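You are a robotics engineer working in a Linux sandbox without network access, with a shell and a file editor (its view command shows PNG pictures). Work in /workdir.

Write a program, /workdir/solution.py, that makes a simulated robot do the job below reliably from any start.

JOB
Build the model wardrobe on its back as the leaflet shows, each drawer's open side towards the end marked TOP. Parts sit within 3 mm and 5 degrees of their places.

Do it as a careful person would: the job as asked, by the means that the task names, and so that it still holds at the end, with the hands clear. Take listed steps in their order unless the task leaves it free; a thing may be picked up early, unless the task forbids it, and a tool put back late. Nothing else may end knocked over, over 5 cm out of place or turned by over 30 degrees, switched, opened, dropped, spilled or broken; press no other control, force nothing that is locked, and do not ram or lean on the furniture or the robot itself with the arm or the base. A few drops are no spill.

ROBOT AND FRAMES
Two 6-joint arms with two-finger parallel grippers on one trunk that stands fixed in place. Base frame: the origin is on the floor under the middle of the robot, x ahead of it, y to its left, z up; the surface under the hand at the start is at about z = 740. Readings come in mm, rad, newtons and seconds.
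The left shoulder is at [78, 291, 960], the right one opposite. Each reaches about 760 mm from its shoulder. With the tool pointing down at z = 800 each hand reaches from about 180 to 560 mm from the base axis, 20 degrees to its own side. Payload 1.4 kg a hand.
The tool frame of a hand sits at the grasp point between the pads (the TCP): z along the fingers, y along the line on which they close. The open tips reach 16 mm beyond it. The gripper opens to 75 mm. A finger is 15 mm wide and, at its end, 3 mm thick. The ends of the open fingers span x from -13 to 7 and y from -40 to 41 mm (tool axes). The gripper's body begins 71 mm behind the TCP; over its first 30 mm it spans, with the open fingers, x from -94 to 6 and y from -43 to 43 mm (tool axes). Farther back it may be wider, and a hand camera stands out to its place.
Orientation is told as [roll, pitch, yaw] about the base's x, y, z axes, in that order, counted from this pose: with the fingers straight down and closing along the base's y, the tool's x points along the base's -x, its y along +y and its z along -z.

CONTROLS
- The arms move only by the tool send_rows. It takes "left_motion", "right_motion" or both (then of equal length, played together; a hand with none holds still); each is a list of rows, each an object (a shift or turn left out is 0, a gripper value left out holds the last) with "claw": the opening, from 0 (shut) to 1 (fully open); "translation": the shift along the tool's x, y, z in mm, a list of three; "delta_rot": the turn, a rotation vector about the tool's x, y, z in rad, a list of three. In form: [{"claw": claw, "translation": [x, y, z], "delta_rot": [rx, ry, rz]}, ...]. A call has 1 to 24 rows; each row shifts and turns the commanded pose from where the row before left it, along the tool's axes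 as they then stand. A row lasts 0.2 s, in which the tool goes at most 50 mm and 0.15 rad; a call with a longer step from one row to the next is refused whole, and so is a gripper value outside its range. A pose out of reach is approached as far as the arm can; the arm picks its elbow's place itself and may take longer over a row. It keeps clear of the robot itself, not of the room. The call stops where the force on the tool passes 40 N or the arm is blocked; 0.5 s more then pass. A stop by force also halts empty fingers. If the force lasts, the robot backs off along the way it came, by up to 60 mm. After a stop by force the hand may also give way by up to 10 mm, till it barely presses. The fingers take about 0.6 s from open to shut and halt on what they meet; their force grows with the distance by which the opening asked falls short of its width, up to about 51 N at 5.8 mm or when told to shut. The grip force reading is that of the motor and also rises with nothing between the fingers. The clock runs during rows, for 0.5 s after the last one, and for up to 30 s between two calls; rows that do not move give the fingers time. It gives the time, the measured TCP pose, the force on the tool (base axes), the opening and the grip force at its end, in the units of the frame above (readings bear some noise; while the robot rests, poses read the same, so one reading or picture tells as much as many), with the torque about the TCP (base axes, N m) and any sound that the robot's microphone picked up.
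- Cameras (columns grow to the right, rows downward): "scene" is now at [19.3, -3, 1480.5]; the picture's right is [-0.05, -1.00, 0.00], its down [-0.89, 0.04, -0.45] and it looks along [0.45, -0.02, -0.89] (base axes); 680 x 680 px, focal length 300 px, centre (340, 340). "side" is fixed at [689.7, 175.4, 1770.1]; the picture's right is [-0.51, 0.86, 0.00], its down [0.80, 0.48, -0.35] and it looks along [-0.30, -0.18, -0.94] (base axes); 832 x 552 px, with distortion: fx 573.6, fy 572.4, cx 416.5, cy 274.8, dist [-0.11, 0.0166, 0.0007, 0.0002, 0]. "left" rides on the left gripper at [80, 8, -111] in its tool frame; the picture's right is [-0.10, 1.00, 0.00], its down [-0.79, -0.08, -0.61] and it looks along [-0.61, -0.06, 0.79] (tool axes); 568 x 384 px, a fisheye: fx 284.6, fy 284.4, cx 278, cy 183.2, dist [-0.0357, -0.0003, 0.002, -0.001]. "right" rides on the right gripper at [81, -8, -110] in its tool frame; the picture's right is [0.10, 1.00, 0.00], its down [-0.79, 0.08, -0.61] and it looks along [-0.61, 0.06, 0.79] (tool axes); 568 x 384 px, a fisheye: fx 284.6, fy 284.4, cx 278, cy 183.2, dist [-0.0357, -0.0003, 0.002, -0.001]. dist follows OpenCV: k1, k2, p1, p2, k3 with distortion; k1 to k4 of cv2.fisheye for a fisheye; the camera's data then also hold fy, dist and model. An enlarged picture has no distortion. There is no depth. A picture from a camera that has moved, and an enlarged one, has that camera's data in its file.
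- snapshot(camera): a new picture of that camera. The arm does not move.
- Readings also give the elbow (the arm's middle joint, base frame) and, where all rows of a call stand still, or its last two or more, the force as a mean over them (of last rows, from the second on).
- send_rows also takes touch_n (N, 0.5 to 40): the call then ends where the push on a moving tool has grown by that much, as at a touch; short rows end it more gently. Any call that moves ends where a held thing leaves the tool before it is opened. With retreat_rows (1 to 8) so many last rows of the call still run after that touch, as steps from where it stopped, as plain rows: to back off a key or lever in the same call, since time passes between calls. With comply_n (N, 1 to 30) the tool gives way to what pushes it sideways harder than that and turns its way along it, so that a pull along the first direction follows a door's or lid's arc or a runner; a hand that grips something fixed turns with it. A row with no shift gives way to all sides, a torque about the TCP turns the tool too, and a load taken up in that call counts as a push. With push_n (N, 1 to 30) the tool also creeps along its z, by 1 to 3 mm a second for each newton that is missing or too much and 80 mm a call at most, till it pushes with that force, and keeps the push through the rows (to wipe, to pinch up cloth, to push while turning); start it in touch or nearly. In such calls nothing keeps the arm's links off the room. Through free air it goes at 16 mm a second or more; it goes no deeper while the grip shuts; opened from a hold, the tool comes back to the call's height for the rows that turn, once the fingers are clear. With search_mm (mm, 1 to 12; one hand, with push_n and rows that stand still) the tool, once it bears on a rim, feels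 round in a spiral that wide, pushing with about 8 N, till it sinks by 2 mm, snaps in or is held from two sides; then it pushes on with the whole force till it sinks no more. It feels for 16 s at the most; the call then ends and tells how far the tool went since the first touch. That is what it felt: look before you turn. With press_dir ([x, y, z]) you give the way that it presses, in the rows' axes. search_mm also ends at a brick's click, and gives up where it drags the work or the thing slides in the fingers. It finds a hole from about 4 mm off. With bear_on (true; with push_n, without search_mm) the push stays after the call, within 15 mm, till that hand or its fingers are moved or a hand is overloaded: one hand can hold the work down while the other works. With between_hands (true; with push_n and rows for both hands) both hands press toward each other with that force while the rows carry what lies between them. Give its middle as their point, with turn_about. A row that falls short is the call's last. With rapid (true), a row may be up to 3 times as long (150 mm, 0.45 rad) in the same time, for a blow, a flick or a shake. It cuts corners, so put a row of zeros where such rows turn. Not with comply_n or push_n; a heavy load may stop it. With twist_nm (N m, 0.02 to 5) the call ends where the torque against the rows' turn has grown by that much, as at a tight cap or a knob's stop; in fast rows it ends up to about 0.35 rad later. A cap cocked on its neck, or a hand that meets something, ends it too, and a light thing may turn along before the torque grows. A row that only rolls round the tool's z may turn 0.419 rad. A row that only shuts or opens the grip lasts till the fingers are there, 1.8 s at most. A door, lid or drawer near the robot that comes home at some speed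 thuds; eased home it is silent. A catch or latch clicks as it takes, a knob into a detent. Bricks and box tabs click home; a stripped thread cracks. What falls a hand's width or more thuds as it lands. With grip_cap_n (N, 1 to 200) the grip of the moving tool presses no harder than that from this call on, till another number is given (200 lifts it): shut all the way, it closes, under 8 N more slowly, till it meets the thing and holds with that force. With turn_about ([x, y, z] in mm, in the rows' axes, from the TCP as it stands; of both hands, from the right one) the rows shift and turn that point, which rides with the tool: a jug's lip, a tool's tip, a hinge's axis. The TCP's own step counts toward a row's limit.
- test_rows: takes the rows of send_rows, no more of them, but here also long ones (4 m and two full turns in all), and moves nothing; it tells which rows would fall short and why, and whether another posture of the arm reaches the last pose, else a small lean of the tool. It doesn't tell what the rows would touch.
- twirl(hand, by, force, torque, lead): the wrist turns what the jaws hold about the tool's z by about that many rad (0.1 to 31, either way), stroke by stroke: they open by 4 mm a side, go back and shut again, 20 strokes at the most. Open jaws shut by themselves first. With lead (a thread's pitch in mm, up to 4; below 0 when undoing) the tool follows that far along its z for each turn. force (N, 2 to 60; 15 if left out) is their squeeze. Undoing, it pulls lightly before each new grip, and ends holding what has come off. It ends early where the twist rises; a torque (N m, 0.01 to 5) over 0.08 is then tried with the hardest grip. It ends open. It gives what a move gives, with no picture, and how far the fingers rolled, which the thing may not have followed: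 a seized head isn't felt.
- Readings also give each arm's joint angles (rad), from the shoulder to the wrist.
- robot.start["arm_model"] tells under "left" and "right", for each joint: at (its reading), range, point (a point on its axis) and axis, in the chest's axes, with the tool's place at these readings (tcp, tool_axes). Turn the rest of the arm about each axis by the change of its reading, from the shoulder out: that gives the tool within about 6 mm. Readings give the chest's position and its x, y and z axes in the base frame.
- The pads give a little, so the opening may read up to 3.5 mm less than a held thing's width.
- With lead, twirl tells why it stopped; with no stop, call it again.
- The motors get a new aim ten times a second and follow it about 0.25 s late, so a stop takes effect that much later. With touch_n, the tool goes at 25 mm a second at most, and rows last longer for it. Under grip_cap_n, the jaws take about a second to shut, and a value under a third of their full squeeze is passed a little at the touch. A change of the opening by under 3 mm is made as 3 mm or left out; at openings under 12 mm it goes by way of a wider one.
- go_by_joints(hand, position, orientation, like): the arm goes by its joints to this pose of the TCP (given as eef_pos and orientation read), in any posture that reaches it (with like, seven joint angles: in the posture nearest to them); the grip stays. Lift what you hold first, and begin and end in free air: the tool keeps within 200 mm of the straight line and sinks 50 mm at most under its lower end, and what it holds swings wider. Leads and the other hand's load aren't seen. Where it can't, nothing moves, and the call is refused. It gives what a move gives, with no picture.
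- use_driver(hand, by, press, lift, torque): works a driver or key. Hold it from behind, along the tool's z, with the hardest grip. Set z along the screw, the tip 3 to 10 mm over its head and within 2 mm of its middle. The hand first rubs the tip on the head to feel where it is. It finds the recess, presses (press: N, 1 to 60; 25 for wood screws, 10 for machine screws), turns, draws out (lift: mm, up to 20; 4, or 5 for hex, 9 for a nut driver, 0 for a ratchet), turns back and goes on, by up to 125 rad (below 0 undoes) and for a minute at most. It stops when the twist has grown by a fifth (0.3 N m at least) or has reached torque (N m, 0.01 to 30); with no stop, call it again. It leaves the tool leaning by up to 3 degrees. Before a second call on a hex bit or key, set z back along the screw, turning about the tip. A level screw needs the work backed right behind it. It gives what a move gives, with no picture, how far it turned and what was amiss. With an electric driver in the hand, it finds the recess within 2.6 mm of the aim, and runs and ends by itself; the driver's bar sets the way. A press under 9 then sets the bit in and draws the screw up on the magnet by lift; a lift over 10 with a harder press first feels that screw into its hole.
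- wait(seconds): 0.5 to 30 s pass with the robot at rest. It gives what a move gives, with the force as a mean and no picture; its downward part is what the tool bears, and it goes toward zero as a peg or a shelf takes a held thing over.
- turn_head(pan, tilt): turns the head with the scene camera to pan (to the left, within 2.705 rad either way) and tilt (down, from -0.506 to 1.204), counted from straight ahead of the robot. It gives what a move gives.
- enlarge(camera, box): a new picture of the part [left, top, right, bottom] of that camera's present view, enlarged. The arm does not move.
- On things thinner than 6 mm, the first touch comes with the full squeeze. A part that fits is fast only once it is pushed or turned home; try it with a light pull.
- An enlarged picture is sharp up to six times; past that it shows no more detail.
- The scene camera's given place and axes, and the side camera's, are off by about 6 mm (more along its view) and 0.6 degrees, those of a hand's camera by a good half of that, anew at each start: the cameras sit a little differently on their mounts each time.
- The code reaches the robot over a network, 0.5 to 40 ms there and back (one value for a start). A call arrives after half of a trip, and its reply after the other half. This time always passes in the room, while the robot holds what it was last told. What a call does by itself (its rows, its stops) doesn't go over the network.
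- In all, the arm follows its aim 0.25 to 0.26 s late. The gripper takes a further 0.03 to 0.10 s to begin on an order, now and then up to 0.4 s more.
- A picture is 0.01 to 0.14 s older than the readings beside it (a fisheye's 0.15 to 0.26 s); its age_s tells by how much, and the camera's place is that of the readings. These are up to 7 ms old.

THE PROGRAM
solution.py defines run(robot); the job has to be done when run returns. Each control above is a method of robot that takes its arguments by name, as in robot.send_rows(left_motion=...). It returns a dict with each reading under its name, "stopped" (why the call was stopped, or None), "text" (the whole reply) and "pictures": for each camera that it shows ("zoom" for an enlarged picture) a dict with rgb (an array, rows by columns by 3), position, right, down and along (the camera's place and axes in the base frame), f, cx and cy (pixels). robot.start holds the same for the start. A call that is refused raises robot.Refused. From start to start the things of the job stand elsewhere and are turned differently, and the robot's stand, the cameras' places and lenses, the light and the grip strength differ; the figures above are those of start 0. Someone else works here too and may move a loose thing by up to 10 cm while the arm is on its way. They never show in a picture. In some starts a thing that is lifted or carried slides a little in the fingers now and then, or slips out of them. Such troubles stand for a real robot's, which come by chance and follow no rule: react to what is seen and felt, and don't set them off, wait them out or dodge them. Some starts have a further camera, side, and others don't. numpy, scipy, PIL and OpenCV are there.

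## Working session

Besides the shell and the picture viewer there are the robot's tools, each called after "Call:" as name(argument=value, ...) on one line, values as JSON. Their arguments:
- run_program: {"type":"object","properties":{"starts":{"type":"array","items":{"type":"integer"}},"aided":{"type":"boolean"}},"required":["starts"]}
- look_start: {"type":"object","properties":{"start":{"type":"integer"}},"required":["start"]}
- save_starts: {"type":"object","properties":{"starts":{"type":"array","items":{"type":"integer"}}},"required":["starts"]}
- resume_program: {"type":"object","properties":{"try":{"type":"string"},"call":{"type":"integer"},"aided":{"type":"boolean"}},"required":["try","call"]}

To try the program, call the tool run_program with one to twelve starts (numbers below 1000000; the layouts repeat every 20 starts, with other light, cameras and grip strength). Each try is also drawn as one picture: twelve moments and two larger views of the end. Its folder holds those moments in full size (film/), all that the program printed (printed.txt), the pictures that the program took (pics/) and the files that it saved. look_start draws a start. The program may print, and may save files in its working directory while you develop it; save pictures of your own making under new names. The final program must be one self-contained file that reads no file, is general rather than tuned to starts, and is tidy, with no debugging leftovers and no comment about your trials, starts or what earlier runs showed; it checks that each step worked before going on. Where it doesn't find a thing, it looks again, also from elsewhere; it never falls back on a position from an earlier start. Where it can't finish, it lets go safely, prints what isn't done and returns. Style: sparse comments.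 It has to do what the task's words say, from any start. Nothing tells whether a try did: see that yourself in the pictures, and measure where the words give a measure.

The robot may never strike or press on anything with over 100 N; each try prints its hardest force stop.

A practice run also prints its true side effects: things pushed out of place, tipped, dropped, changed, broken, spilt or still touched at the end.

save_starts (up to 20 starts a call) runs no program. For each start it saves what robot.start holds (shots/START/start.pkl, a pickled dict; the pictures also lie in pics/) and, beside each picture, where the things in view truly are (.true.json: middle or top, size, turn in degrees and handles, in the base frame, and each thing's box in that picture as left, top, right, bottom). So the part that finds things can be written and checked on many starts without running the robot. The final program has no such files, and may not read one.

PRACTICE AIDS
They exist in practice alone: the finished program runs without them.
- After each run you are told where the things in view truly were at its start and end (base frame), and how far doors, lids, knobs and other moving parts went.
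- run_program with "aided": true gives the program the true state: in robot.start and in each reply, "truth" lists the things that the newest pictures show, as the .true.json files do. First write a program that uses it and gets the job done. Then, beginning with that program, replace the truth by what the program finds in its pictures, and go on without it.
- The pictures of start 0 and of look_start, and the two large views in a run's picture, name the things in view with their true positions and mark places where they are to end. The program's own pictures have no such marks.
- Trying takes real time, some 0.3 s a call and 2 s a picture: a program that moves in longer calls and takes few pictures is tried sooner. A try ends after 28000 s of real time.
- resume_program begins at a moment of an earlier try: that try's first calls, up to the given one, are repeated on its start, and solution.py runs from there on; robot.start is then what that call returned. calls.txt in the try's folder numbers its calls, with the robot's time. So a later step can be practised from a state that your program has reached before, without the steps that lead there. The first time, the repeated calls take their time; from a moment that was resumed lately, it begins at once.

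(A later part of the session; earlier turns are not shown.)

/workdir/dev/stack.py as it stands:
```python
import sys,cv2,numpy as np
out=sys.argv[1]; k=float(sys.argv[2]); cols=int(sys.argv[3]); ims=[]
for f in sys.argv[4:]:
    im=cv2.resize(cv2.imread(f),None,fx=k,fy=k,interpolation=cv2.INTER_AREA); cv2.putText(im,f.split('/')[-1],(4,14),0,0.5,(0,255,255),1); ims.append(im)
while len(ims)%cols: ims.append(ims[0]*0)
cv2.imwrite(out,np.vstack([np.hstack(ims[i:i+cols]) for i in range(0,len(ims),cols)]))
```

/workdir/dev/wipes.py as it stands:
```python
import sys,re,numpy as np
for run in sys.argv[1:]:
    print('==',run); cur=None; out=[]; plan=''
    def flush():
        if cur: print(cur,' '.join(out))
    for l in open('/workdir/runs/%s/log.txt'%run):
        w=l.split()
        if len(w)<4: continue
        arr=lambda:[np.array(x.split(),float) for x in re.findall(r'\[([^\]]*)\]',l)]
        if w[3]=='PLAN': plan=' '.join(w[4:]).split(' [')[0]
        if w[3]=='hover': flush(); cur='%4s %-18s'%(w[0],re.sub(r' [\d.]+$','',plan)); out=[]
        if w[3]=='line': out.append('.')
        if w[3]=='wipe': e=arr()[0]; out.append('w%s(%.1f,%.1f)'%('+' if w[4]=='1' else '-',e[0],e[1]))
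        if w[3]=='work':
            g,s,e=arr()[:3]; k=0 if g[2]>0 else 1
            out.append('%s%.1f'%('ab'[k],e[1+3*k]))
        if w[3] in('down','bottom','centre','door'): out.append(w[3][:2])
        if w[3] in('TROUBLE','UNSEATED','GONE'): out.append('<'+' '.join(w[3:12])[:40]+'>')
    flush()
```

```bash
cd /workdir; for s in 12 13 15 17; do echo "== $s"; grep -E "DROP|TROUBLE|UNSEATED|GONE|STOPPED|PASS|identify|ANCHOR|END|SKIP|near\?|FUSE|discover.*(door|drawer)" runs/023_start$s/log.txt | awk '$1>12' | cut -c1-135; done; python3 dev/wipes.py 023_start13 023_start15 023_start17 | cut -c1-120 | sed 's/<.*//'
```

```text
== 12
  38  139  36 ANCHOR False [ 2.    0.7  -0.2   0.   -0.01 -0.  ] ["left hand out of reach, approached as far as the arm can: row 2 (row
  57  170  37 ANCHOR False [ 1.6  1.4 -0.3  0.  -0.   0. ] ["left hand out of reach, approached as far as the arm can: row 2 (row 2: th
  77  207  39 FUSE 22
  81  215  40 DROP hanging side 9 13
  83  221  40 ANCHOR False [ 0.1  0.1  0.2 -0.  -0.  -0. ] []
  84  221  40 TROUBLE (dev) dropped
  96  238  41 near? hanging side [  0.34 172.  ] [-14.44 -60.93   7.86]
  96  239  42 near? hanging side [  0.45 160.  ] [ -1.74 107.57   8.02]
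 104  267  53 identify hanging side 1.00/60 0.89/40 [383.71  29.55 759.71   4.45 124.94 125.3 ]
 135  339  63 PASS 2.36 [24.    0.   55.9   0.    3.14  0.  ] [301.59 -27.29 893.93  -0.09  -1.04  -2.44]
 145  366  65 TROUBLE the hanging side lies another way round
 154  387  66 PASS 7.29 [-49.02   0.    57.33   0.     2.79   0.  ] [416.07 -92.3  932.44   1.64  -0.82  -1.54]
 157  398  69 TROUBLE there is no clear way for the hand
 165  414  70 PASS 7.23 [-49.02   0.    57.33   0.     2.79   0.  ] [416.06 -92.31 932.3    1.64  -0.82  -1.54]
 168  424  72 TROUBLE there is no clear way for the hand
 176  443  73 PASS 7.22 [-49.02   0.    57.33   0.     2.79   0.  ] [416.07 -92.34 932.29   1.64  -0.82  -1.54]
 179  454  76 TROUBLE there is no clear way for the hand
 214  522  78 END rss 266
== 13
 393  738  75 FUSE 32
 411  774  78 DROP divider 2 11
 413  777  78 ANCHOR False [ 1.   0.1  0.5  0.  -0.   0. ] []
 414  778  78 TROUBLE (dev) dropped
 426  791  79 near? divider [  0.21 102.  ] [-9.83 59.62  8.  ]
 426  791  80 near? divider [ 0.49 97.  ] [ -0.76 -21.85   9.27]
 434  816  89 identify divider 0.98/129 0.98/137 [378.6  -59.54 785.19   2.73 -17.54  -2.6 ]
 614 1156 112 FUSE 19
 618 1163 113 DROP long shelf 6 22
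 620 1165 113 ANCHOR False [ 0.2  0.4  0.2 -0.  -0.   0. ] []
 621 1166 113 TROUBLE (dev) dropped
 632 1179 114 near? long shelf [ 0.41 51.  ] [-47.04  59.87   8.03]
 632 1179 115 near? long shelf [0.12 8.  ] [-69.9   43.34  19.2 ]
 639 1201 125 identify long shelf 1.00/54 1.00/26 [ 339.3   164.3   765.41   16.78 -119.15 -119.24]
 659 1230 130 PASS 0.17 [-1.    0.   48.6   0.    3.14  0.  ] [319.42 -62.38 863.16   0.78   0.11   0.25]
 737 1401 143 FUSE 32
 741 1408 144 DROP short shelf 20 24
 743 1415 144 ANCHOR False [ 0.  -0.2  0.4  0.   0.  -0. ] []
 744 1416 144 TROUBLE (dev) dropped
 756 1429 146 near? short shelf [ 0.29 39.  ] [-69.7  -19.79   8.07]
 756 1429 147 near? short shelf [ 0.43 37.  ] [ 65.28 -62.71  32.82]
 764 1456 157 identify short shelf 0.96/54 1.00/20 [ 436.71  -98.47  757.8     5.51 -125.08 -124.26]
 782 1489 161 UNSEATED drawer side [-4.99 -1.12 -0.63 -0.63 -0.03 -0.01]
 783 1492 162 TROUBLE no hand can take the short shelf where it is
 789 1499 165 TROUBLE no hand can take the short shelf where it is
 795 1507 167 TROUBLE no hand can take the short shelf where it is
 795 1507 167 SKIP 8
 971 1773 205 FUSE 27
 975 1778 205 DROP drawer 15 20
 977 1782 205 ANCHOR False [ 0.1 -0.2  0.1  0.   0.   0. ] []
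 978 1782 205 TROUBLE (dev) dropped
 989 1795 210 discover drawer None [  0.   0. 740.] 0.0
 996 1814 220 identify drawer 1.00/89 0.98/53 [ 432.1  -140.7   769.1     1.39  109.53 -125.37]
1019 1848 227 ANCHOR False [ 2.3   0.    0.3   0.   -0.01 -0.  ] ['right hand out of reach, approached as far as the arm can: row 22 (r
1019 1848 227 TROUBLE the right arm fell short
1024 1851 227 ANCHOR False [ 0.5  0.1 -0.3  0.  -0.  -0. ] ['right hand out of reach, approached as far as the arm can: row 3 (row 3: j
1026 1854 228 ANCHOR False [ 0.4  0.3 -0.5  0.  -0.  -0. ] ['right hand out of reach, approached as far as the arm can: row 1 (row 1: j
1026 1854 228 TROUBLE the right arm fell short
1031 1857 228 ANCHOR False [ 0.5  0.  -0.6  0.  -0.  -0. ] ['right hand out of reach, approached as far as the arm can: row 2 (row 2: j
1033 1860 229 ANCHOR False [ 0.5  0.2 -0.6  0.  -0.  -0. ] ['right hand out of reach, approached as far as the arm can: row 1 (row 1: j
1033 1860 229 TROUBLE the right arm fell short
1038 1863 229 ANCHOR False [ 0.9  0.1 -0.7  0.  -0.   0. ] ['right hand out of reach, approached as far as the arm can: row 2 (row 2: j
1040 1866 230 ANCHOR False [ 1.1  0.  -0.8  0.  -0.  -0. ] ['right hand out of reach, approached as far as the arm can: row 1 (row 1: j
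1040 1866 230 TROUBLE the right arm fell short
1045 1869 230 ANCHOR False [-0.1  0.  -0.9 -0.   0.  -0. ] ['right hand out of reach, approached as far as the arm can: row 3 (row 3: j
1047 1871 231 ANCHOR False [ 0.7  0.1 -0.6  0.  -0.  -0. ] ['right hand out of reach, approached as far as the arm can: row 1 (row 1: j
1047 1871 231 TROUBLE the right arm fell short
1050 1875 232 ANCHOR False [ 0.5  0.4 -0.4  0.  -0.   0. ] ['right hand out of reach, approached as far as the arm can: row 1 (row 1: j
1054 1877 232 ANCHOR False [ 0.8  0.3 -0.6  0.  -0.  -0. ] ['right hand out of reach, approached as far as the arm can: row 2 (row 2: j
1056 1882 234 ANCHOR False [ 0.2  0.1 -0.5  0.   0.   0. ] ['right hand out of reach, approached as far as the arm can: row 1 (row 1: j
1056 1882 234 END rss 281
== 15
  40  144  36 ANCHOR False [ 1.8   0.   -0.3  -0.   -0.01 -0.  ] ["left hand out of reach, approached as far as the arm can: row 3 (row
 454  850  83 FUSE 28
 458  858  84 DROP rail 16 23
 460  864  84 ANCHOR False [ 0.8  0.2  0.5  0.  -0.   0. ] []
 461  865  84 TROUBLE (dev) dropped
 473  878  85 near? rail [ 0.52 35.  ] [ 9.36 -1.59 18.01]
 473  879  85 near? rail [ 0.18 15.  ] [42.8  43.6  34.61]
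 481  900  93 identify rail 0.91/64 0.60/12 [369.45 -10.16 764.46  -3.23 -11.82 -28.91]
 485  915  99 identify rail 1.00/66 0.58/18 [370.46  -8.72 756.05   0.01   0.93 -26.31]
 493  938 105 identify rail 0.67/16 0.60/6 [377.64 -14.25 748.3    2.37   4.23 -27.15]
 497  953 110 identify rail 1.00/52 0.54/14 [368.53  -8.77 760.59  -3.01 -13.33 -29.06]
 497  953 110 TROUBLE the dropped rail is not to be made out
 508  969 112 near? rail [ 0.49 33.  ] [ 9.58 -1.66 17.86]
 508  970 112 near? rail [ 0.22 19.  ] [42.93 42.64 35.1 ]
 515  992 121 identify rail 0.95/56 0.44/8 [365.29  -8.73 767.53  -4.95 -21.12 -30.43]
 519 1008 127 identify rail 0.97/61 0.55/16 [372.1   -9.46 755.77   1.     3.07 -25.84]
 526 1029 133 identify rail 0.82/14 0.25/2 [377.62 -13.68 746.55   1.03   5.28 -26.68]
 530 1045 139 identify rail 0.79/23 0.64/7 [380.02 -11.65 748.    10.99  -3.84 154.73]
 530 1045 139 TROUBLE the dropped rail is not to be made out
 541 1061 141 near? rail [ 0.49 33.  ] [15.64 -1.65 17.88]
 541 1062 141 near? rail [ 0.2 17. ] [42.88 42.65 33.25]
 548 1083 150 identify rail 0.96/66 0.63/12 [367.41  -9.75 767.79 -22.8    3.86 148.81]
 552 1098 156 identify rail 0.97/64 0.66/19 [370.7   -9.39 758.31   0.31   4.19 -25.61]
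 676 1303 183 FUSE 12
 677 1305 183 DROP long shelf 6 9
 679 1308 183 ANCHOR False [-0.1  0.3 -0.4  0.   0.   0. ] []
 680 1309 183 TROUBLE (dev) dropped
 691 1320 184 near? long shelf [  1. 146.] [-74.62  61.18   8.06]
 874 1632 218 FUSE 15
 878 1637 219 DROP short shelf 2 24
 880 1639 219 ANCHOR False [ 0.1 -0.4  0.  -0.  -0.  -0. ] []
 881 1639 219 TROUBLE (dev) dropped
 892 1648 220 near? short shelf [ 0.41 60.  ] [-77.84 -60.55   8.16]
 892 1649 221 near? short shelf [ 0.35 29.  ] [ 19.42 -65.07  23.19]
 899 1665 229 identify short shelf 0.99/126 1.00/36 [ 252.97 -293.95  743.58   89.95   -2.11   -2.46]
 902 1671 231 TROUBLE no hand can take the short shelf where it is
 908 1678 234 TROUBLE no hand can take the short shelf where it is
 914 1685 236 TROUBLE no hand can take the short shelf where it is
 914 1685 236 SKIP 9
 997 1791 252 FUSE 32
1001 1796 252 DROP short shelf 19 24
1003 1800 252 ANCHOR False [ 0.  -0.3 -0.2  0.  -0.  -0. ] []
1004 1801 252 TROUBLE (dev) dropped
1016 1810 254 near? short shelf [ 0.22 33.  ] [106.23 -60.34   7.97]
1016 1811 254 near? short shelf [ 0.39 11.  ] [-68.97 -64.74   4.7 ]
1024 1829 263 identify short shelf 0.58/42 0.58/18 [ 335.14 -127.53  790.06    8.13   -0.78   -1.12]
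1028 1840 268 identify short shelf 0.00/0 1.00/14 [ 301.2  -150.89  760.79   -2.4    17.73  177.91]
1035 1856 274 identify short shelf 1.00/47 0.72/18 [282.74 -50.77 788.85  83.28  39.76 -42.28]
1055 1882 279 TROUBLE no hand can take the short shelf where it is
1061 1889 282 TROUBLE no hand can take the short shelf where it is
1067 1896 284 TROUBLE no hand can take the short shelf where it is
1067 1896 284 SKIP 11
1241 2107 319 FUSE 29
1245 2111 319 DROP drawer 15 21
1247 2114 319 ANCHOR False [ 0.1 -0.2 -0.2  0.   0.   0. ] []
1248 2115 319 TROUBLE (dev) dropped
1259 2128 325 discover drawer 1.0 [ 293.8  -388.75  740.2 ] 56.72
1602 2566 361 UNSEATED drawer [ 0.04  1.55 10.74 -0.42 -1.35 -0.55]
1973 2926 411 SKIP 14
1987 2941 413 FUSE 5
1987 2941 413 DROP door 4 7
1989 2942 413 ANCHOR False [-0.2 -0.3 -0.3  0.   0.   0. ] []
1990 2943 413 TROUBLE (dev) dropped
2002 2956 418 discover door 0.97 [270.15 236.8  739.81] 87.35
2137 3133 447 UNSEATED door [-6.24  1.07 -0.16  1.06 -0.2   0.07]
2208 3236 462 END rss 277
== 17
  38  144  35 ANCHOR False [ 1.9   0.4  -0.4  -0.   -0.01  0.  ] ["left hand out of reach, approached as far as the arm can: row 3 (row
 219  450  54 FUSE 9
 220  453  54 DROP roof 3 9
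 222  456  54 ANCHOR False [-0.1 -0.2 -0.9  0.   0.   0. ] []
 223  457  54 TROUBLE (dev) dropped
 234  471  55 near? roof [  1. 203.] [-0.11 20.84  8.05]
 558 1042  97 FUSE 8
 559 1043  97 DROP long shelf 2 9
 561 1045  97 ANCHOR False [ 0.   0.1 -0.4  0.  -0.   0. ] []
 562 1046  97 TROUBLE (dev) dropped
 573 1056  98 near? long shelf [  0.99 146.  ] [-69.81  60.95   7.93]
 692 1279 121 FUSE 27
 696 1287 122 DROP short shelf 15 24
 698 1292 122 ANCHOR False [ 0.3 -0.1  0.   0.  -0.  -0. ] []
 699 1293 122 TROUBLE (dev) dropped
 711 1305 124 near? short shelf [ 0.23 40.  ] [-100.8   -20.7     7.95]
 711 1306 124 near? short shelf [ 0.44 40.  ] [ 65.27 -63.92  25.53]
 718 1329 134 identify short shelf 0.98/110 1.00/41 [ 482.11 -226.2   750.61   74.6   -60.53  -60.77]
 721 1340 137 TROUBLE no hand can take the short shelf where it is
 727 1353 140 TROUBLE no hand can take the short shelf where it is
 733 1363 144 TROUBLE no hand can take the short shelf where it is
 733 1363 144 SKIP 8
 801 1498 158 FUSE 14
 805 1504 159 DROP short shelf 2 22
 807 1507 159 ANCHOR False [-1.4  -0.5  -0.7  -0.    0.01  0.  ] []
 808 1507 159 TROUBLE (dev) dropped
 819 1517 160 near? short shelf [ 0.12 18.  ] [ 97.83 -60.04   8.02]
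 819 1517 161 near? short shelf [ 0.6 43. ] [-23.95 -64.31  31.38]
 826 1534 170 identify short shelf 0.99/106 1.00/32 [ 427.94 -373.26  742.47    7.64 -123.53 -123.46]
 829 1540 171 TROUBLE no hand can take the short shelf where it is
 835 1547 174 TROUBLE no hand can take the short shelf where it is
 841 1554 176 TROUBLE no hand can take the short shelf where it is
 841 1554 176 SKIP 10
 973 1734 208 FUSE 14
 977 1738 209 DROP drawer 1 17
 979 1740 209 ANCHOR False [-0.9  0.  -0.3  0.   0.   0. ] []
 980 1740 209 TROUBLE (dev) dropped
 991 1753 214 discover drawer 0.9 [ 489.45 -380.19  739.45] 53.63
1208 2021 254 FUSE 12
1209 2022 254 DROP door 6 10
1211 2024 254 ANCHOR False [-0.4  1.5 -1.2 -0.   0.   0. ] []
1212 2025 254 TROUBLE (dev) dropped
1223 2036 258 discover door 0.92 [534.65 359.99 740.1 ] -2.21
1303 2127 272 END rss 274
== 023_start13
  68 hanging side left  . . . . a0.5 . . b-0.8
 135 drawer side right  . . a-0.2 . b0.6 b-0.0
 224 roof right         . . . w-(1.1,0.2) . b-0.4 do do do do
 331 floor left         . . w-(1.6,-0.2) . . b0.8 do do do do
 400 divider right      . . w-(0.7,-1.1) 
 457 divider right      . . w-(1.2,-0.3) . b-0.1 do do bo
 514 rail left          . . w+(0.5,-0.2) . b0.3 do
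 570 long shelf left    . . w+(1.0,-0.1) . b0.1 do 
 686 long shelf left    . . w+(2.0,-0.1) . . b-0.5 do 
 821 short shelf right  . . w+(2.7,-0.8) w+(0.5,-0.2) . b-0.2 do
 875 short shelf right  . . w+(3.0,-0.2) w+(0.7,0.0) . b0.3 do
 929 short shelf right  . . w+(1.0,-0.1) . b0.1 do 
== 023_start15
  67 hanging side left  . . . . a0.2 . . b-0.1
 147 drawer side right  . a0.0 . b0.4
 224 roof right         . . w-(1.2,0.3) . b0.6 do do do do
 324 floor right        . . w+(1.1,0.1) . b-2.0 do ce do do do
 392 divider right      . . w+(0.2,0.1) . . b0.0 do do 
 634 rail left          . . w-(0.2,-0.2) . b-0.0 do 
 715 long shelf left    . . w+(0.7,-0.3) . b-0.2 do
 772 long shelf left    . . w+(0.8,-0.1) . . b-0.3 do
 831 short shelf right  . . w+(1.5,-0.1) . b-0.3 do 
 953 short shelf right  . . w+(0.7,0.2) . b-0.2 do 
1095 drawer right       . . a0.9 . b-1.3 . b0.1 do
1194 drawer right       . . a1.6 . b-1.9 . b0.5 do 
1325 drawer right       . . . . a6.8 . . . . b7.4 . . . . b8.7 b8.6 b8.4 b8.5 . . . . b8.4 b8.6 b8.5 b8.5 . . . . b8.4 b
2025 door left          . a3.8 . b2.5 do do do
2083 door left          . a3.3 . b2.6 do do do 
2159 door left          . a3.4 . b1.5 do do
== 023_start17
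  65 hanging side left  . . . a-0.4 . b-0.1 b-0.4
 141 drawer side right  . . a-0.3 . . . . b0.5 b0.5 b0.4 b0.1 . b0.1 
 286 roof right         . . w-(0.9,0.3) . . . b-1.5 do do do do
 387 floor right        . . w+(0.9,-0.1) . b-0.6 do ce do do do
 455 divider right      . . w+(0.7,0.6) . b-0.0 do do
 509 rail left          . . w+(0.7,-0.1) . b0.4 do 
 594 long shelf left    . . w+(0.8,-0.2) . b0.2 do
 650 long shelf left    . . w+(0.9,-0.2) . b-0.0 do 
 758 short shelf right  . . w+(1.5,-0.1) . b-0.2 do 
 866 short shelf right  . . w+(1.2,-0.1) . b0.1 do
 921 drawer right       . . a-0.1 . . b-1.9 . b-0.1 do 
1015 drawer right       . a-2.1 . b-1.6 . b-0.9 do
1099 drawer right       . a-1.1 . b-0.9 . b-0.8 do
1157 door left          . a3.0 . b1.4 do do do 
1247 door left          . a2.5 . . b1.7 do do
```

```bash
cd /workdir; python3 dev/stack.py /tmp/a.png 0.5 4 runs/023_start13/i07640.jpg runs/023_start15/i08990.jpg runs/023_start15/i10350.jpg runs/023_start17/i07180.jpg runs/023_start17/i08260.jpg runs/023_start13/i09960.jpg runs/023_start13/i06390.jpg runs/023_start15/i05520.jpg; grep -h "ANCHOR" runs/023_start13/log.txt | sed -n '5,6p' | cut -c1-420;  grep -h "ANCHOR" runs/023_start12/log.txt | head -1 | cut -c1-420
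```

```text
1019 1848 227 ANCHOR False [ 2.3   0.    0.3   0.   -0.01 -0.  ] ['right hand out of reach, approached as far as the arm can: row 22 (row 22: joint 4 at its end (1 is at the shoulder); short by 9.0 mm and 0.052 rad)']
1024 1851 227 ANCHOR False [ 0.5  0.1 -0.3  0.  -0.  -0. ] ['right hand out of reach, approached as far as the arm can: row 3 (row 3: joint 4 at its end (1 is at the shoulder); short by 8.0 mm and 0.0 rad)']
  38  139  36 ANCHOR False [ 2.    0.7  -0.2   0.   -0.01 -0.  ] ["left hand out of reach, approached as far as the arm can: row 2 (row 2: the arm would meet the robot's body; short by 5.0 mm and 0.0 rad)"]
```

View /tmp/a.png

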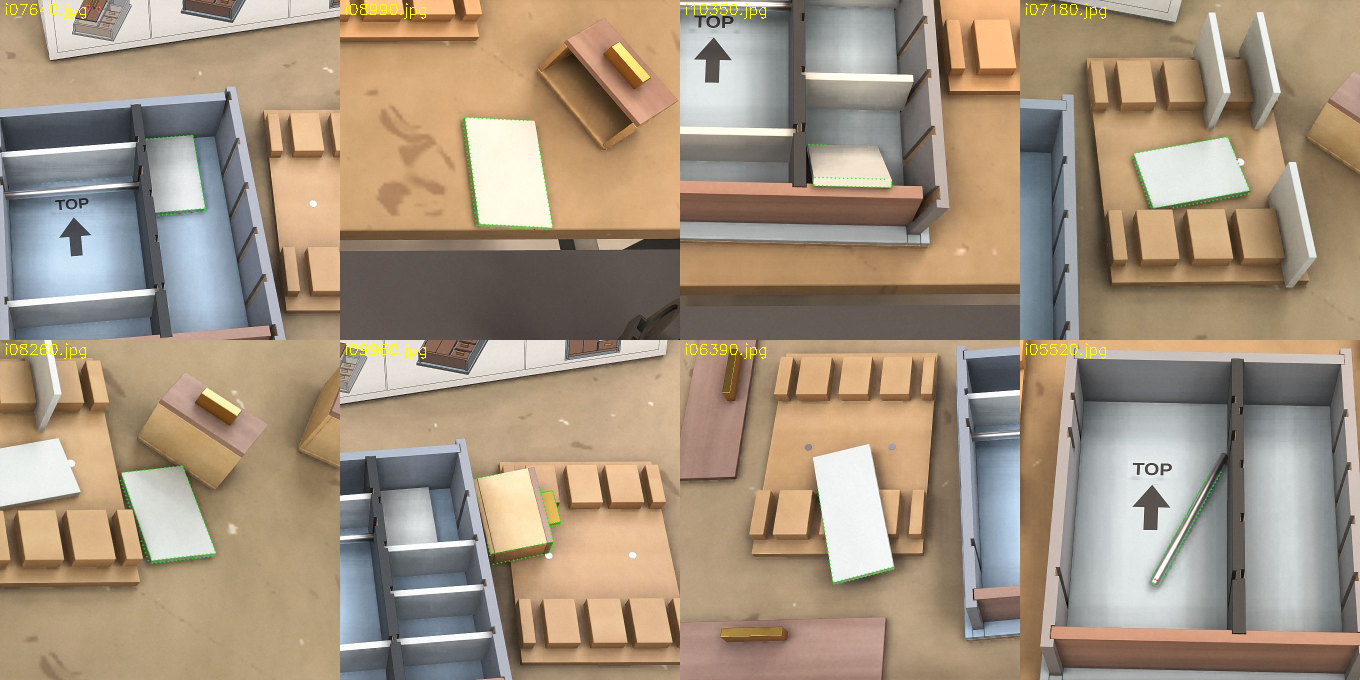

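```bash
cd /workdir; awk '$1>=553 && $1<=676' runs/023_start15/log.txt | grep -v "obs top" | grep -v "improve [^r]" | cut -c1-160 | tail -32; grep "built" runs/023_start15/log.txt | awk '{print $1, $10}' | tr '\n' ';' | cut -c1-500; grep "improve rail" runs/023_start15/log.txt | awk '$1>676' | cut -c1-120 | head -12
```

```text
 610 1185 171 CHECKPOINT [5 0]
 610 1188 174 PLAN rail left 2.2 [-1.   0.  16.8] [ 0.  0. -1.] [0. 1. 0.]
 614 1193 174       improve rail 586.0 611.0 [ 3.47 -1.82  0.01  0.    0.   -0.31]
 614 1194 174 pick rail 15.2 [ 0.71 82.  ] [  1.43  -3.18 -46.31  -0.88   0.27  -0.44]
 617 1198 175       improve rail 565.0 580.0 [-3.86  0.74 -0.01  0.    0.    0.8 ]
 617 1198 175 pick rail 0 [ 0.69 72.  ] [ -3.82  -0.35 -15.52   0.19  -0.1    0.66]
 620 1200 175       improve rail 554.0 573.0 [ 0.47  0.52 -0.01 -0.    0.01 -0.39]
 620 1200 175 pick rail 0 [ 0.7 65. ] [ 1.02  0.87 -0.57 -0.23  0.24 -1.52]
 624 1203 175       improve rail 589.0 595.0 [ 0.03 -0.07 -0.   -0.01 -0.01 -0.09]
 624 1203 175 pick rail 0 [ 0.68 62.  ] [ 0.87  0.09 -0.4  -0.28  0.36 -0.88]
 626 1206 175 gripped 6.8
 630 1212 176       improve rail 550.0 549.0 [-1.55 -0.16  2.2  -0.    1.    0.11]
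 630 1212 176 lifted [ 0.93 63.  ] [-0.11 -0.01  0.31  0.    0.34 -0.11]
 634 1223 177       improve rail 1539.0 1573.0 [-0.1   0.13  0.21 -0.34  0.14 -0.11]
 634 1223 177 hover [  3.84   2.17  28.24   1.74 -13.75  40.66]
 637 1229 178 line up [ 7  6 21] [  7.18   4.23   5.99   4.73 -12.9   20.47] [-0.5  -0.79 -0.03 -0.49] [ 0.2 -0.5  0.3]
 640 1233 178 line up [ 7 -6  9] [  5.93   2.92  -4.39   3.41 -14.53   9.93] [-0.52 -0.8  -0.01 -0.52] [-0.2  0.1  0.8]
 645 1247 178 wipe -1 -0.5 [  0.25  -0.18  -8.85  -2.36 -17.58   6.39] [-0.44 -0.82  0.05 -0.56] [-0.2  0.8 -1.7]
 649 1257 179 line up [-2. -6.  5.] [ 0.21  0.15 -7.9  -1.46  0.15  4.71] [-0.98 -0.61  0.06 -0.53] [ 0.5 -0.7 -0.7]
 652 1263 179 work in [-2. -8. -5.] [0. 0.] [-0.45 -0.11 -7.42 -1.43 -0.01 -3.34] [-0.72 -0.55  0.18 -0.52] [ 1.3 -0.3  0.3]
 655 1270 180       improve rail 1349.0 1348.0 [ 2.54 -0.15 -0.35 -0.38 -0.6   0.39]
 655 1270 180 down -31.4 [ -0.19  -0.66 -31.57  -1.12  -0.28 -29.07] [-0.65  0.09  0.25 -0.51] [-0.1  0.5  1.3]
 659 1276 180       improve rail 1461.0 1476.0 [ 0.03 -0.09 -0.11 -0.12  0.12 -0.09]
 659 1276 180 settle rail [ 0.75 65.  ] [ 0.18  0.51 -0.22 -0.16 -0.14 -0.23]
 663 1285 181 built 1.00/231 0.99/144 0.99/120 0.97/138 1.00/225 0.75/53
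 664 1287 181 CHECKPOINT [6 0]
 664 1287 181 PLAN long shelf left 3.25 [-4.02  0.   50.03] [ 0.34  0.   -0.94] [0. 1. 0.]
 668 1293 182 pick long shelf 26.57 [  0.98 196.  ] [ -2.11  -2.33 -58.97   0.2    0.65   0.06]
 671 1297 183 pick long shelf 0 [  0.98 169.  ] [ -0.94  -0.98 -26.32  -0.03   0.07   0.28]
 674 1301 183 pick long shelf 0 [  0.97 150.  ] [ 0.08 -0.61  0.06 -0.08 -0.06  0.36]
 676 1303 183 gripped 5.0
 676 1303 183 FUSE 12
47 ;117 ;169 ;267 ;370 ;439 ;555 ;663 0.75/53;692 0.79/56;750 0.77/55;810 1.00/222;861 0.98/228;901 0.99/220;907 0.98/208;913 0.98/209;918 0.98/218;983 0.99/216;1038 0.97/239;1054 0.99/201;1060 0.99/203;1066 0.99/204;1071 0.99/200;1131 0.98/190;1227 0.96/171;1260 0.95/171;1602 0.98/165;2003 0.97/180;2062 0.96/183;2116 0.97/179;2137 0.96/178;2187 0.96/177;2205 0.96/176;
1034 1849 269       improve rail 1028.0 1040.0 [ 0.93  0.95 -2.18 -0.35 -0.71 -0.18]
```

```bash
cd /workdir; ls runs/023_start15/i0[67]* runs/023_start15/i2[12]* runs/023_start13/i07[78]* | tr '\n' ' '; cat src/d_kin.py | sed -n 1,72p
```

```text
runs/023_start13/i0782.jpg runs/023_start13/i0788.jpg runs/023_start15/i0663.jpg runs/023_start15/i0692.jpg runs/023_start15/i0750.jpg runs/023_start15/i2116.jpg runs/023_start15/i2137.jpg runs/023_start15/i2187.jpg runs/023_start15/i2205.jpg 

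# ---------------------------------------------------------------- arms

DOWN = np.diag([-1.0, 1.0, -1.0, 1.0])
JOINTS = [0, 1, 3, 4, 5, 6]


def tool_pose(reading, side):
    T = np.eye(4)
    T[:3, :3] = Rotation.from_euler("xyz", reading[side + "_orientation"]).as_matrix()
    T[:3, 3] = reading[side + "_eef_pos"]
    return T @ DOWN


class Linkage:
    """Closed-form kinematics. Its angles are: swing, shoulder, elbow, wrist pitch, wrist side and roll."""

    def __init__(self, start, side):
        model = start["arm_model"][side]
        point = np.array(model["point"])[JOINTS] + start["chest position"]
        axis = np.array(model["axis"])[JOINTS]
        tool = np.eye(4)
        tool[:3, :3] = Rotation.from_matrix(np.array(model["tool_axes"]).T).as_matrix()
        tool[:3, 3] = np.array(model["tcp"]) + start["chest position"]
        wrist = point[5] + axis[5] * ((point[4] - point[5]) @ axis[5])
        self.base = np.r_[point[0, :2], point[1, 2]]
        self.step = np.linalg.norm(point[1] - self.base)
        self.upper, self.fore, self.drop = np.linalg.norm(np.diff([*point[1:4], wrist], axis=0), axis=1)
        self.wrist = apply(inv(tool), wrist)
        at = self.angles(tool)
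        sign = np.sign(np.sum(self.jacobian(at)[3:].T * axis, axis=1))
        span = np.array(model["range"])[JOINTS] - np.array(model["at"])[JOINTS, None]
        self.limits = np.sort(at[:, None] + sign[:, None] * span, axis=1)
        self.limits[2, 0] = 0.0

    def angles(self, T):
        """The joint angles of a tool pose; an elbow angle below 0 tells how far it is out of reach."""
        w = T[:3, :3] @ self.wrist + T[:3, 3] - self.base
        swing = np.arctan2(w[1], w[0])
        c, s = np.cos(swing), np.sin(swing)
        M = np.array([[c, s, 0], [-s, c, 0], [0, 0, 1]]) @ T[:3, :3] @ DOWN[:3, :3]
        pitch, side, roll = np.arctan2(M[0, 2], M[2, 2]), -np.arcsin(M[1, 2]), np.arctan2(M[1, 0], M[1, 1])
        r = np.hypot(w[0], w[1]) - self.step + self.drop * np.sin(pitch)
        h = w[2] + self.drop * np.cos(pitch)
        bend = (r * r + h * h - self.upper ** 2 - self.fore ** 2) / (2 * self.upper * self.fore)
        elbow = np.arccos(max(bend, -1)) if bend < 1 else 1 - bend
        shoulder = -np.arctan2(h, r) - np.arctan2(self.fore * np.sin(elbow), self.upper + self.fore * np.cos(elbow))
        return np.array([swing, shoulder, elbow, pitch - shoulder - elbow, side, roll])

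    def frames(self, q):
        out = [flat(*self.base, q[0])]
        for reach, turn in (((self.step, 0, 0), (0, q[1], 0)), ((self.upper, 0, 0), (0, q[2], 0)),
                            ((self.fore, 0, 0), (0, q[3], 0)), ((0, 0, -self.drop), (q[4], 0, 0)),
                            ((0, 0, 0), (0, 0, q[5]))):
            out.append(out[-1] @ pose(reach, turn))
        return out + [out[-1] @ DOWN @ pose(-self.wrist)]

    def tool(self, q):
        return self.frames(q)[-1]

    def jacobian(self, q):
        *joints, tool = self.frames(q)
        axes = np.array([F[:3, k] for F, k in zip(joints, (2, 1, 1, 1, 0, 2))])
        return np.r_[np.cross(axes, [tool[:3, 3] - F[:3, 3] for F in joints]).T, axes.T]

    def room(self, T):
        """How many radians the tightest joint has left at a pose."""
        q = self.angles(T)
        left = np.minimum(q - self.limits[:, 0], self.limits[:, 1] - q)
        left[2] -= 0.3
        return left.min()
```

```bash
cd /workdir; grep "built" runs/023_start15/log.txt | awk '$1>600{print $1, $10}' | head -0; grep " built" runs/023_start15/log.txt | awk '$1>600' | cut -c1-150 | sed -n '1,4p;18,30p'; python3 dev/stack.py /tmp/a.png 0.66 3 runs/023_start15/i0663.jpg runs/023_start15/i0750.jpg runs/023_start15/i0810.jpg runs/023_start15/i1602.jpg runs/023_start15/i2137.jpg runs/023_start13/i0782.jpg
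```

```text
 663 1285 181 built 1.00/231 0.99/144 0.99/120 0.97/138 1.00/225 0.75/53
 692 1323 185 built 1.00/233 0.99/139 1.00/118 0.96/133 1.00/226 0.79/56
 750 1441 194 built 0.99/225 1.00/133 1.00/120 0.96/130 1.00/221 0.77/55 0.98/101
 810 1543 205 built 0.97/211 0.99/181 0.99/120 1.00/114 0.97/150 1.00/222 0.76/54 0.98/102
1260 2133 326 built 1.00/187 1.00/117 1.00/123 0.99/113 0.91/129 0.95/171 1.00/66 0.88/21 0.99/90 1.00/96 0.73/52 0.98/102
1602 2566 361 built 1.00/186 1.00/134 1.00/127 1.00/114 0.93/119 0.98/165 1.00/65 0.96/24 0.98/89 0.99/92 0.76/54 0.98/103 0.68/65
2003 2959 419 built 1.00/187 1.00/135 1.00/124 1.00/115 0.90/129 0.97/180 1.00/65 1.00/26 0.99/98 1.00/91 0.77/55 0.99/103
2062 3036 431 built 1.00/187 0.96/131 1.00/119 1.00/57 0.82/80 0.96/183 1.00/65 1.00/27 0.98/102 1.00/87 0.77/27 0.98/49 1.00/133
2116 3102 440 built 0.94/173 0.96/124 1.00/111 0.40/2 0.93/117 0.97/179 1.00/65 1.00/26 0.52/90 0.99/96 1.00/86 0.00/0 0.33/1 0.99/127
2137 3133 447 built 1.00/107 0.96/129 1.00/121 1.00/4 0.97/124 0.96/178 1.00/65 0.96/25 0.84/137 0.99/95 1.00/86 0.50/1 1.00/2 0.99/152
2187 3206 457 built 1.00/122 0.94/111 1.00/116 1.00/4 0.94/117 0.96/177 1.00/65 0.96/25 0.98/149 0.99/103 1.00/86 1.00/2 1.00/4 0.98/128
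2205 3234 462 built 1.00/113 0.96/111 1.00/113 1.00/4 0.95/124 0.96/176 1.00/65 0.96/25 0.99/157 0.99/102 1.00/86 1.00/2 1.00/3 1.00/142
```

View /tmp/a.png

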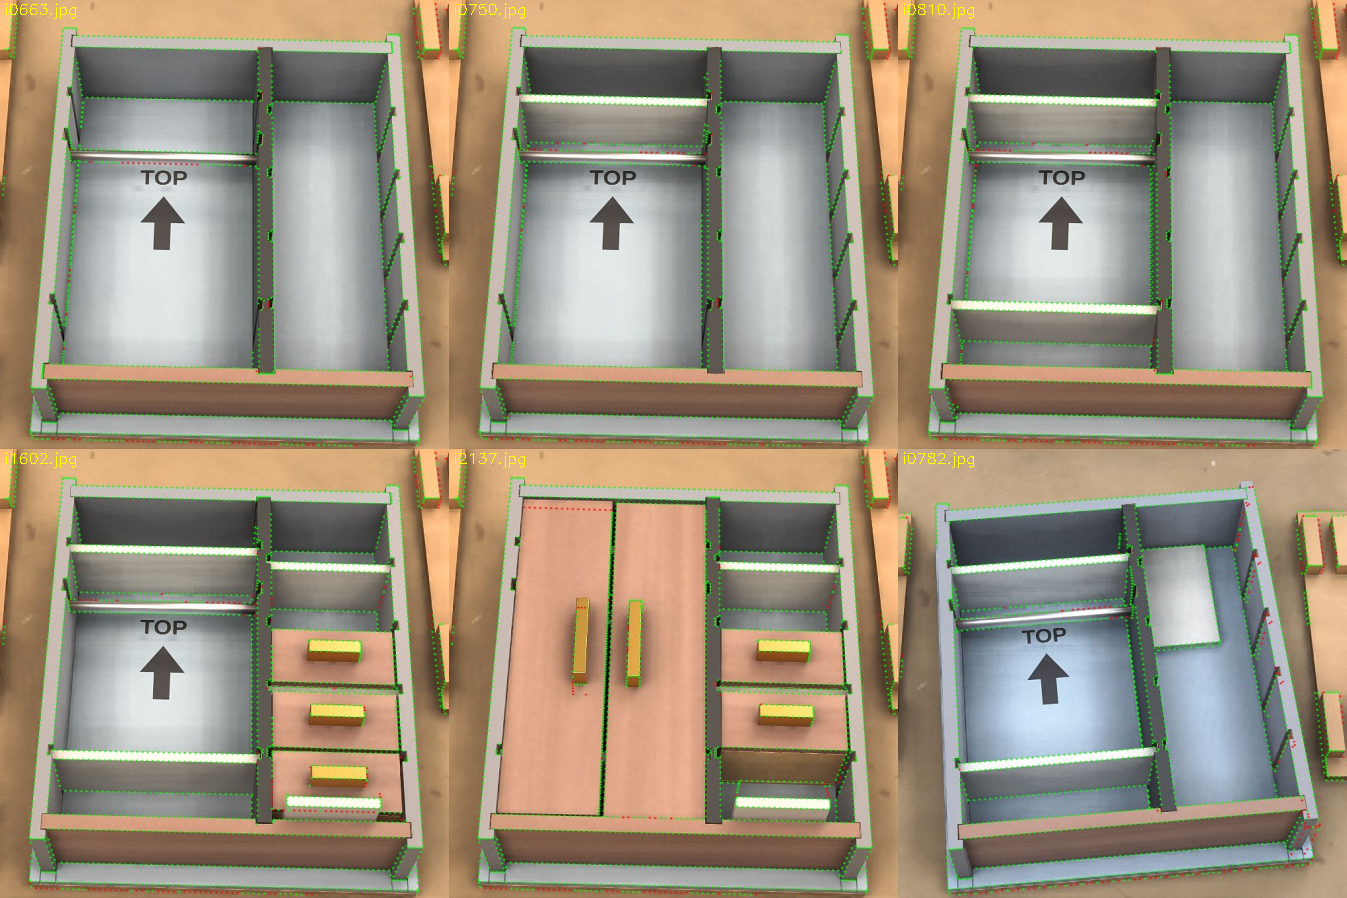

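```bash
cd /workdir; awk '$1>=2083 && $1<=2140' runs/023_start15/log.txt | grep -v "obs top" | cut -c1-170; echo; awk '$1>=744 && $1<=783' runs/023_start13/log.txt | grep  "drawer side\|built\|obs top" | cut -c1-170; awk '$1>=1247' runs/023_start17/log.txt | grep "door\|built" | cut -c1-170
```

```text
2083 3058 434       improve short shelf 2012.0 2031.0 [-2.2  -9.22  5.4  -1.15  0.11 -0.63]
2083 3058 434       improve door 2031.0 2032.0 [-0.16 -0.06 -0.12  0.14 -0.22  0.04]
2083 3058 434 hover [ 1.63 -0.35 18.14  0.59  0.   30.86]
2087 3063 435       improve short shelf 1858.0 1883.0 [ 0.62 -0.1  -2.11  0.38  0.35 -0.19]
2087 3063 435 line up [ 6  7 18] [ 6.76  3.29  5.51  5.84  3.5  16.45] [-0.56 -0.    0.09 -0.  ] [-0.2 -0.4  0.1]
2090 3066 435       improve short shelf 1979.0 2008.0 [-0.12  0.23 -0.69  0.48  0.54  0.03]
2090 3066 435 work in [ 6.  -2.5  9. ] [0. 0.] [ 7.28  3.34 -2.81  6.21  3.43 10.48] [-0.55 -0.    0.12  0.  ] [-0.2  0.4 -0.1]
2095 3071 436       improve door 1897.0 2033.0 [ 1.18 -0.09 -1.12  0.04 -0.91  0.09]
2095 3071 436 line up [-2.  -2.5  7. ] [ 1.51  5.52 -4.41  0.67  3.89  6.8 ] [-0.6  -0.   -0.05  0.  ] [-0.7 -0.2 -1.2]
2098 3076 437 work in [-2.  -2.5 -2.5] [0. 0.] [-1.04  2.28 -5.27 -1.76  2.6  -1.94] [-0.72 -0.   -0.04  0.  ] [ 1.5 -0.8 -0.6]
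2102 3080 437 door [ 0.81  0.92 -3.4   0.25 -0.49 -2.05] [-0.68 -0.   -0.13  0.  ] [-0.2 -0.7 -0.6]
2106 3085 438 door [ 0.5  -1.69 -1.65 -0.15 -0.66 -2.23] [-0.59 -0.    0.06 -0.  ] [ 1.3 -0.5  0.2]
2109 3091 438 door down [-0.75 -4.   -7.86 -1.51 -3.84 -6.11] [-0.74 -0.    0.01 -0.  ] [-1.3  0.  -1.2]
2113 3096 439       improve door 1658.0 1751.0 [-1.22 -0.7   2.83  4.95 -0.39 -0.6 ]
2113 3096 439 settle door [ 0.49 82.  ] [-0.77 -1.69  2.9   4.56 -0.36 -0.28]
2116 3101 440       improve hanging side 1312.0 1376.0 [-0.01  0.02  0.02  0.01  0.    0.  ]
2116 3101 440       improve drawer side 1376.0 1379.0 [-0.  0.  0. -0. -0.  0.]
2116 3102 440       improve door 1376.0 1332.0 [-0.05 -0.04  0.45 -0.32  0.28  0.07]
2116 3102 440 built 0.94/173 0.96/124 1.00/111 0.40/2 0.93/117 0.97/179 1.00/65 1.00/26 0.52/90 0.99/96 1.00/86 0.00/0 0.33/1 0.99/127
2120 3108 441       improve hanging side 1739.0 1743.0 [ 0.03  0.02 -0.09  0.01 -0.   -0.  ]
2120 3108 442       improve door 1739.0 1725.0 [ 0.19 -0.02 -0.2  -0.21  0.15  0.  ]
2123 3112 442       improve hanging side 1630.0 1670.0 [ 0.19  0.03 -0.68  0.03  0.01 -0.04]
2123 3112 443       improve door 1670.0 1651.0 [ 0.02 -0.04 -0.16 -0.21  0.04  0.06]
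2127 3116 443       improve hanging side 1675.0 1593.0 [-0.06 -0.08  0.08  0.02  0.01  0.01]
2127 3117 444       improve door 1675.0 1628.0 [ 0.03 -0.04 -0.1   0.   -0.07  0.15]
2127 3117 444 straighten [ 0.19  0.32 -0.18 -2.33 -0.07  0.  ] [-1.6  1.2 -0.2]
2130 3121 444       improve hanging side 1612.0 1555.0 [ 0.05  0.01 -0.1   0.07 -0.    0.  ]
2130 3121 445       improve door 1612.0 1735.0 [-5.3   3.64 -3.15 -5.    0.21 -0.28]
2130 3121 445 straighten [ 0.5   0.34 -0.3  -1.67 -0.19 -0.07] [1.4 0.  0.5]
2133 3127 446       improve hanging side 1837.0 1669.0 [ 0.04  0.   -0.08  0.11 -0.   -0.01]
2133 3127 446 straighten [ 0.25  0.57 -0.38 -0.47 -0.13  0.01] [0.1 1.1 0. ]
2137 3133 447       improve hanging side 1477.0 1497.0 [-0.14 -0.09  0.26 -0.08  0.01  0.01]
2137 3133 447       improve drawer side 1497.0 1501.0 [-0. -0. -0.  0.  0. -0.]
2137 3133 447 built 1.00/107 0.96/129 1.00/121 1.00/4 0.97/124 0.96/178 1.00/65 0.96/25 0.84/137 0.99/95 1.00/86 0.50/1 1.00/2 0.99/152
2137 3133 447 UNSEATED door [-6.24  1.07 -0.16  1.06 -0.2   0.07]
2138 3134 447 CHECKPOINT [16  0]
2138 3134 447 PLAN door left 2.24 [ -1.   -14.65  24.7 ] [ 0.  0. -1.] [0. 1. 0.]

 763 1448 151       improve drawer side 1258.0 1485.0 [-1.36 -0.21 -1.03  7.19  0.03 -0.06]
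 763 1448 151    obs top 0.87/1019 own 0.91/679  dh [ 0.3 -1.   0.2  0.1 -0.1 -0.3]  motor [-1.6 -0.4 -1.   0.   0.  -0.1]
 767 1463 158       improve drawer side 1266.0 1267.0 [-0.11  0.05  0.05  0.03  0.    0.02]
 767 1463 158 built 1.00/101 0.99/134 1.00/120 0.97/94 0.67/147 0.80/53 0.99/190 1.00/109
 771 1472 159       improve drawer side 1848.0 1834.0 [-0.11  0.01 -0.01 -0.02  0.02 -0.02]
 771 1472 159    obs top 0.91/1331 own 0.87/768  dh [ 0.4 -0.1  0.8  0.1  0.1  0.1]  motor [-1.6 -0.4 -1.   0.   0.  -0.1]
 774 1476 159       improve drawer side 1711.0 1739.0 [-0.03 -0.11 -0.19 -0.05  0.02 -0.04]
 774 1476 159    obs top 0.92/1310 own 0.84/665  dh [-0.2  0.1 -0.5 -0.   0.1  0.1]  motor [ 0.5  0.5  1.1  0.2 -0.3  0. ]
 778 1482 160       improve drawer side 1299.0 1613.0 [-0.89 -0.46 -0.25 -5.18 -0.01 -0.03]
 778 1482 160    obs top 0.93/1275 own 0.80/582  dh [-0.2 -0.2 -0.2 -0.1  0.1  0. ]  motor [-0.3 -1.2 -0.2 -0.1  0.2  0.1]
 782 1489 161       improve drawer side 1226.0 1273.0 [-0.62  0.12 -0.5   0.21 -0.01 -0.05]
 782 1489 161 built 0.99/98 0.97/133 0.94/116 0.99/96 0.74/155 0.82/54 0.99/185 1.00/108
 782 1489 161 UNSEATED drawer side [-4.99 -1.12 -0.63 -0.63 -0.03 -0.01]
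1247 2061 262       improve door 1937.0 1929.0 [-0.07 -0.   -0.06  0.01 -0.1   0.01]
1269 2083 265 door [ 0.27 -1.54 -2.73 -0.14 -0.83 -3.74] [-0.19  0.    0.22 -0.  ] [ 0.5 -0.8 -1.3]
1272 2089 265 door down [-0.81 -3.8  -8.62 -1.3  -3.33 -7.56] [-0.17  0.    0.31 -0.  ] [-0.2  1.   0.4]
1276 2094 266       improve door 1706.0 1897.0 [ 1.    2.91 -0.43  0.1   0.36 -0.27]
1276 2094 266 settle door [  0.93 143.  ] [ 1.39  3.44 -0.25 -0.5   0.38  0.07]
1279 2098 267 built 1.00/146 0.99/117 1.00/7 0.89/101 1.00/176 1.00/24 1.00/25 1.00/4 1.00/110 1.00/88 1.00/81 1.00/116 1.00/3 1.00/87 1.00/68
1300 2125 272 built 0.99/124 0.98/114 1.00/3 0.85/95 1.00/176 1.00/24 1.00/25 1.00/2 1.00/112 1.00/87 0.99/80 1.00/114 1.00/3 1.00/87 0.96/44
```

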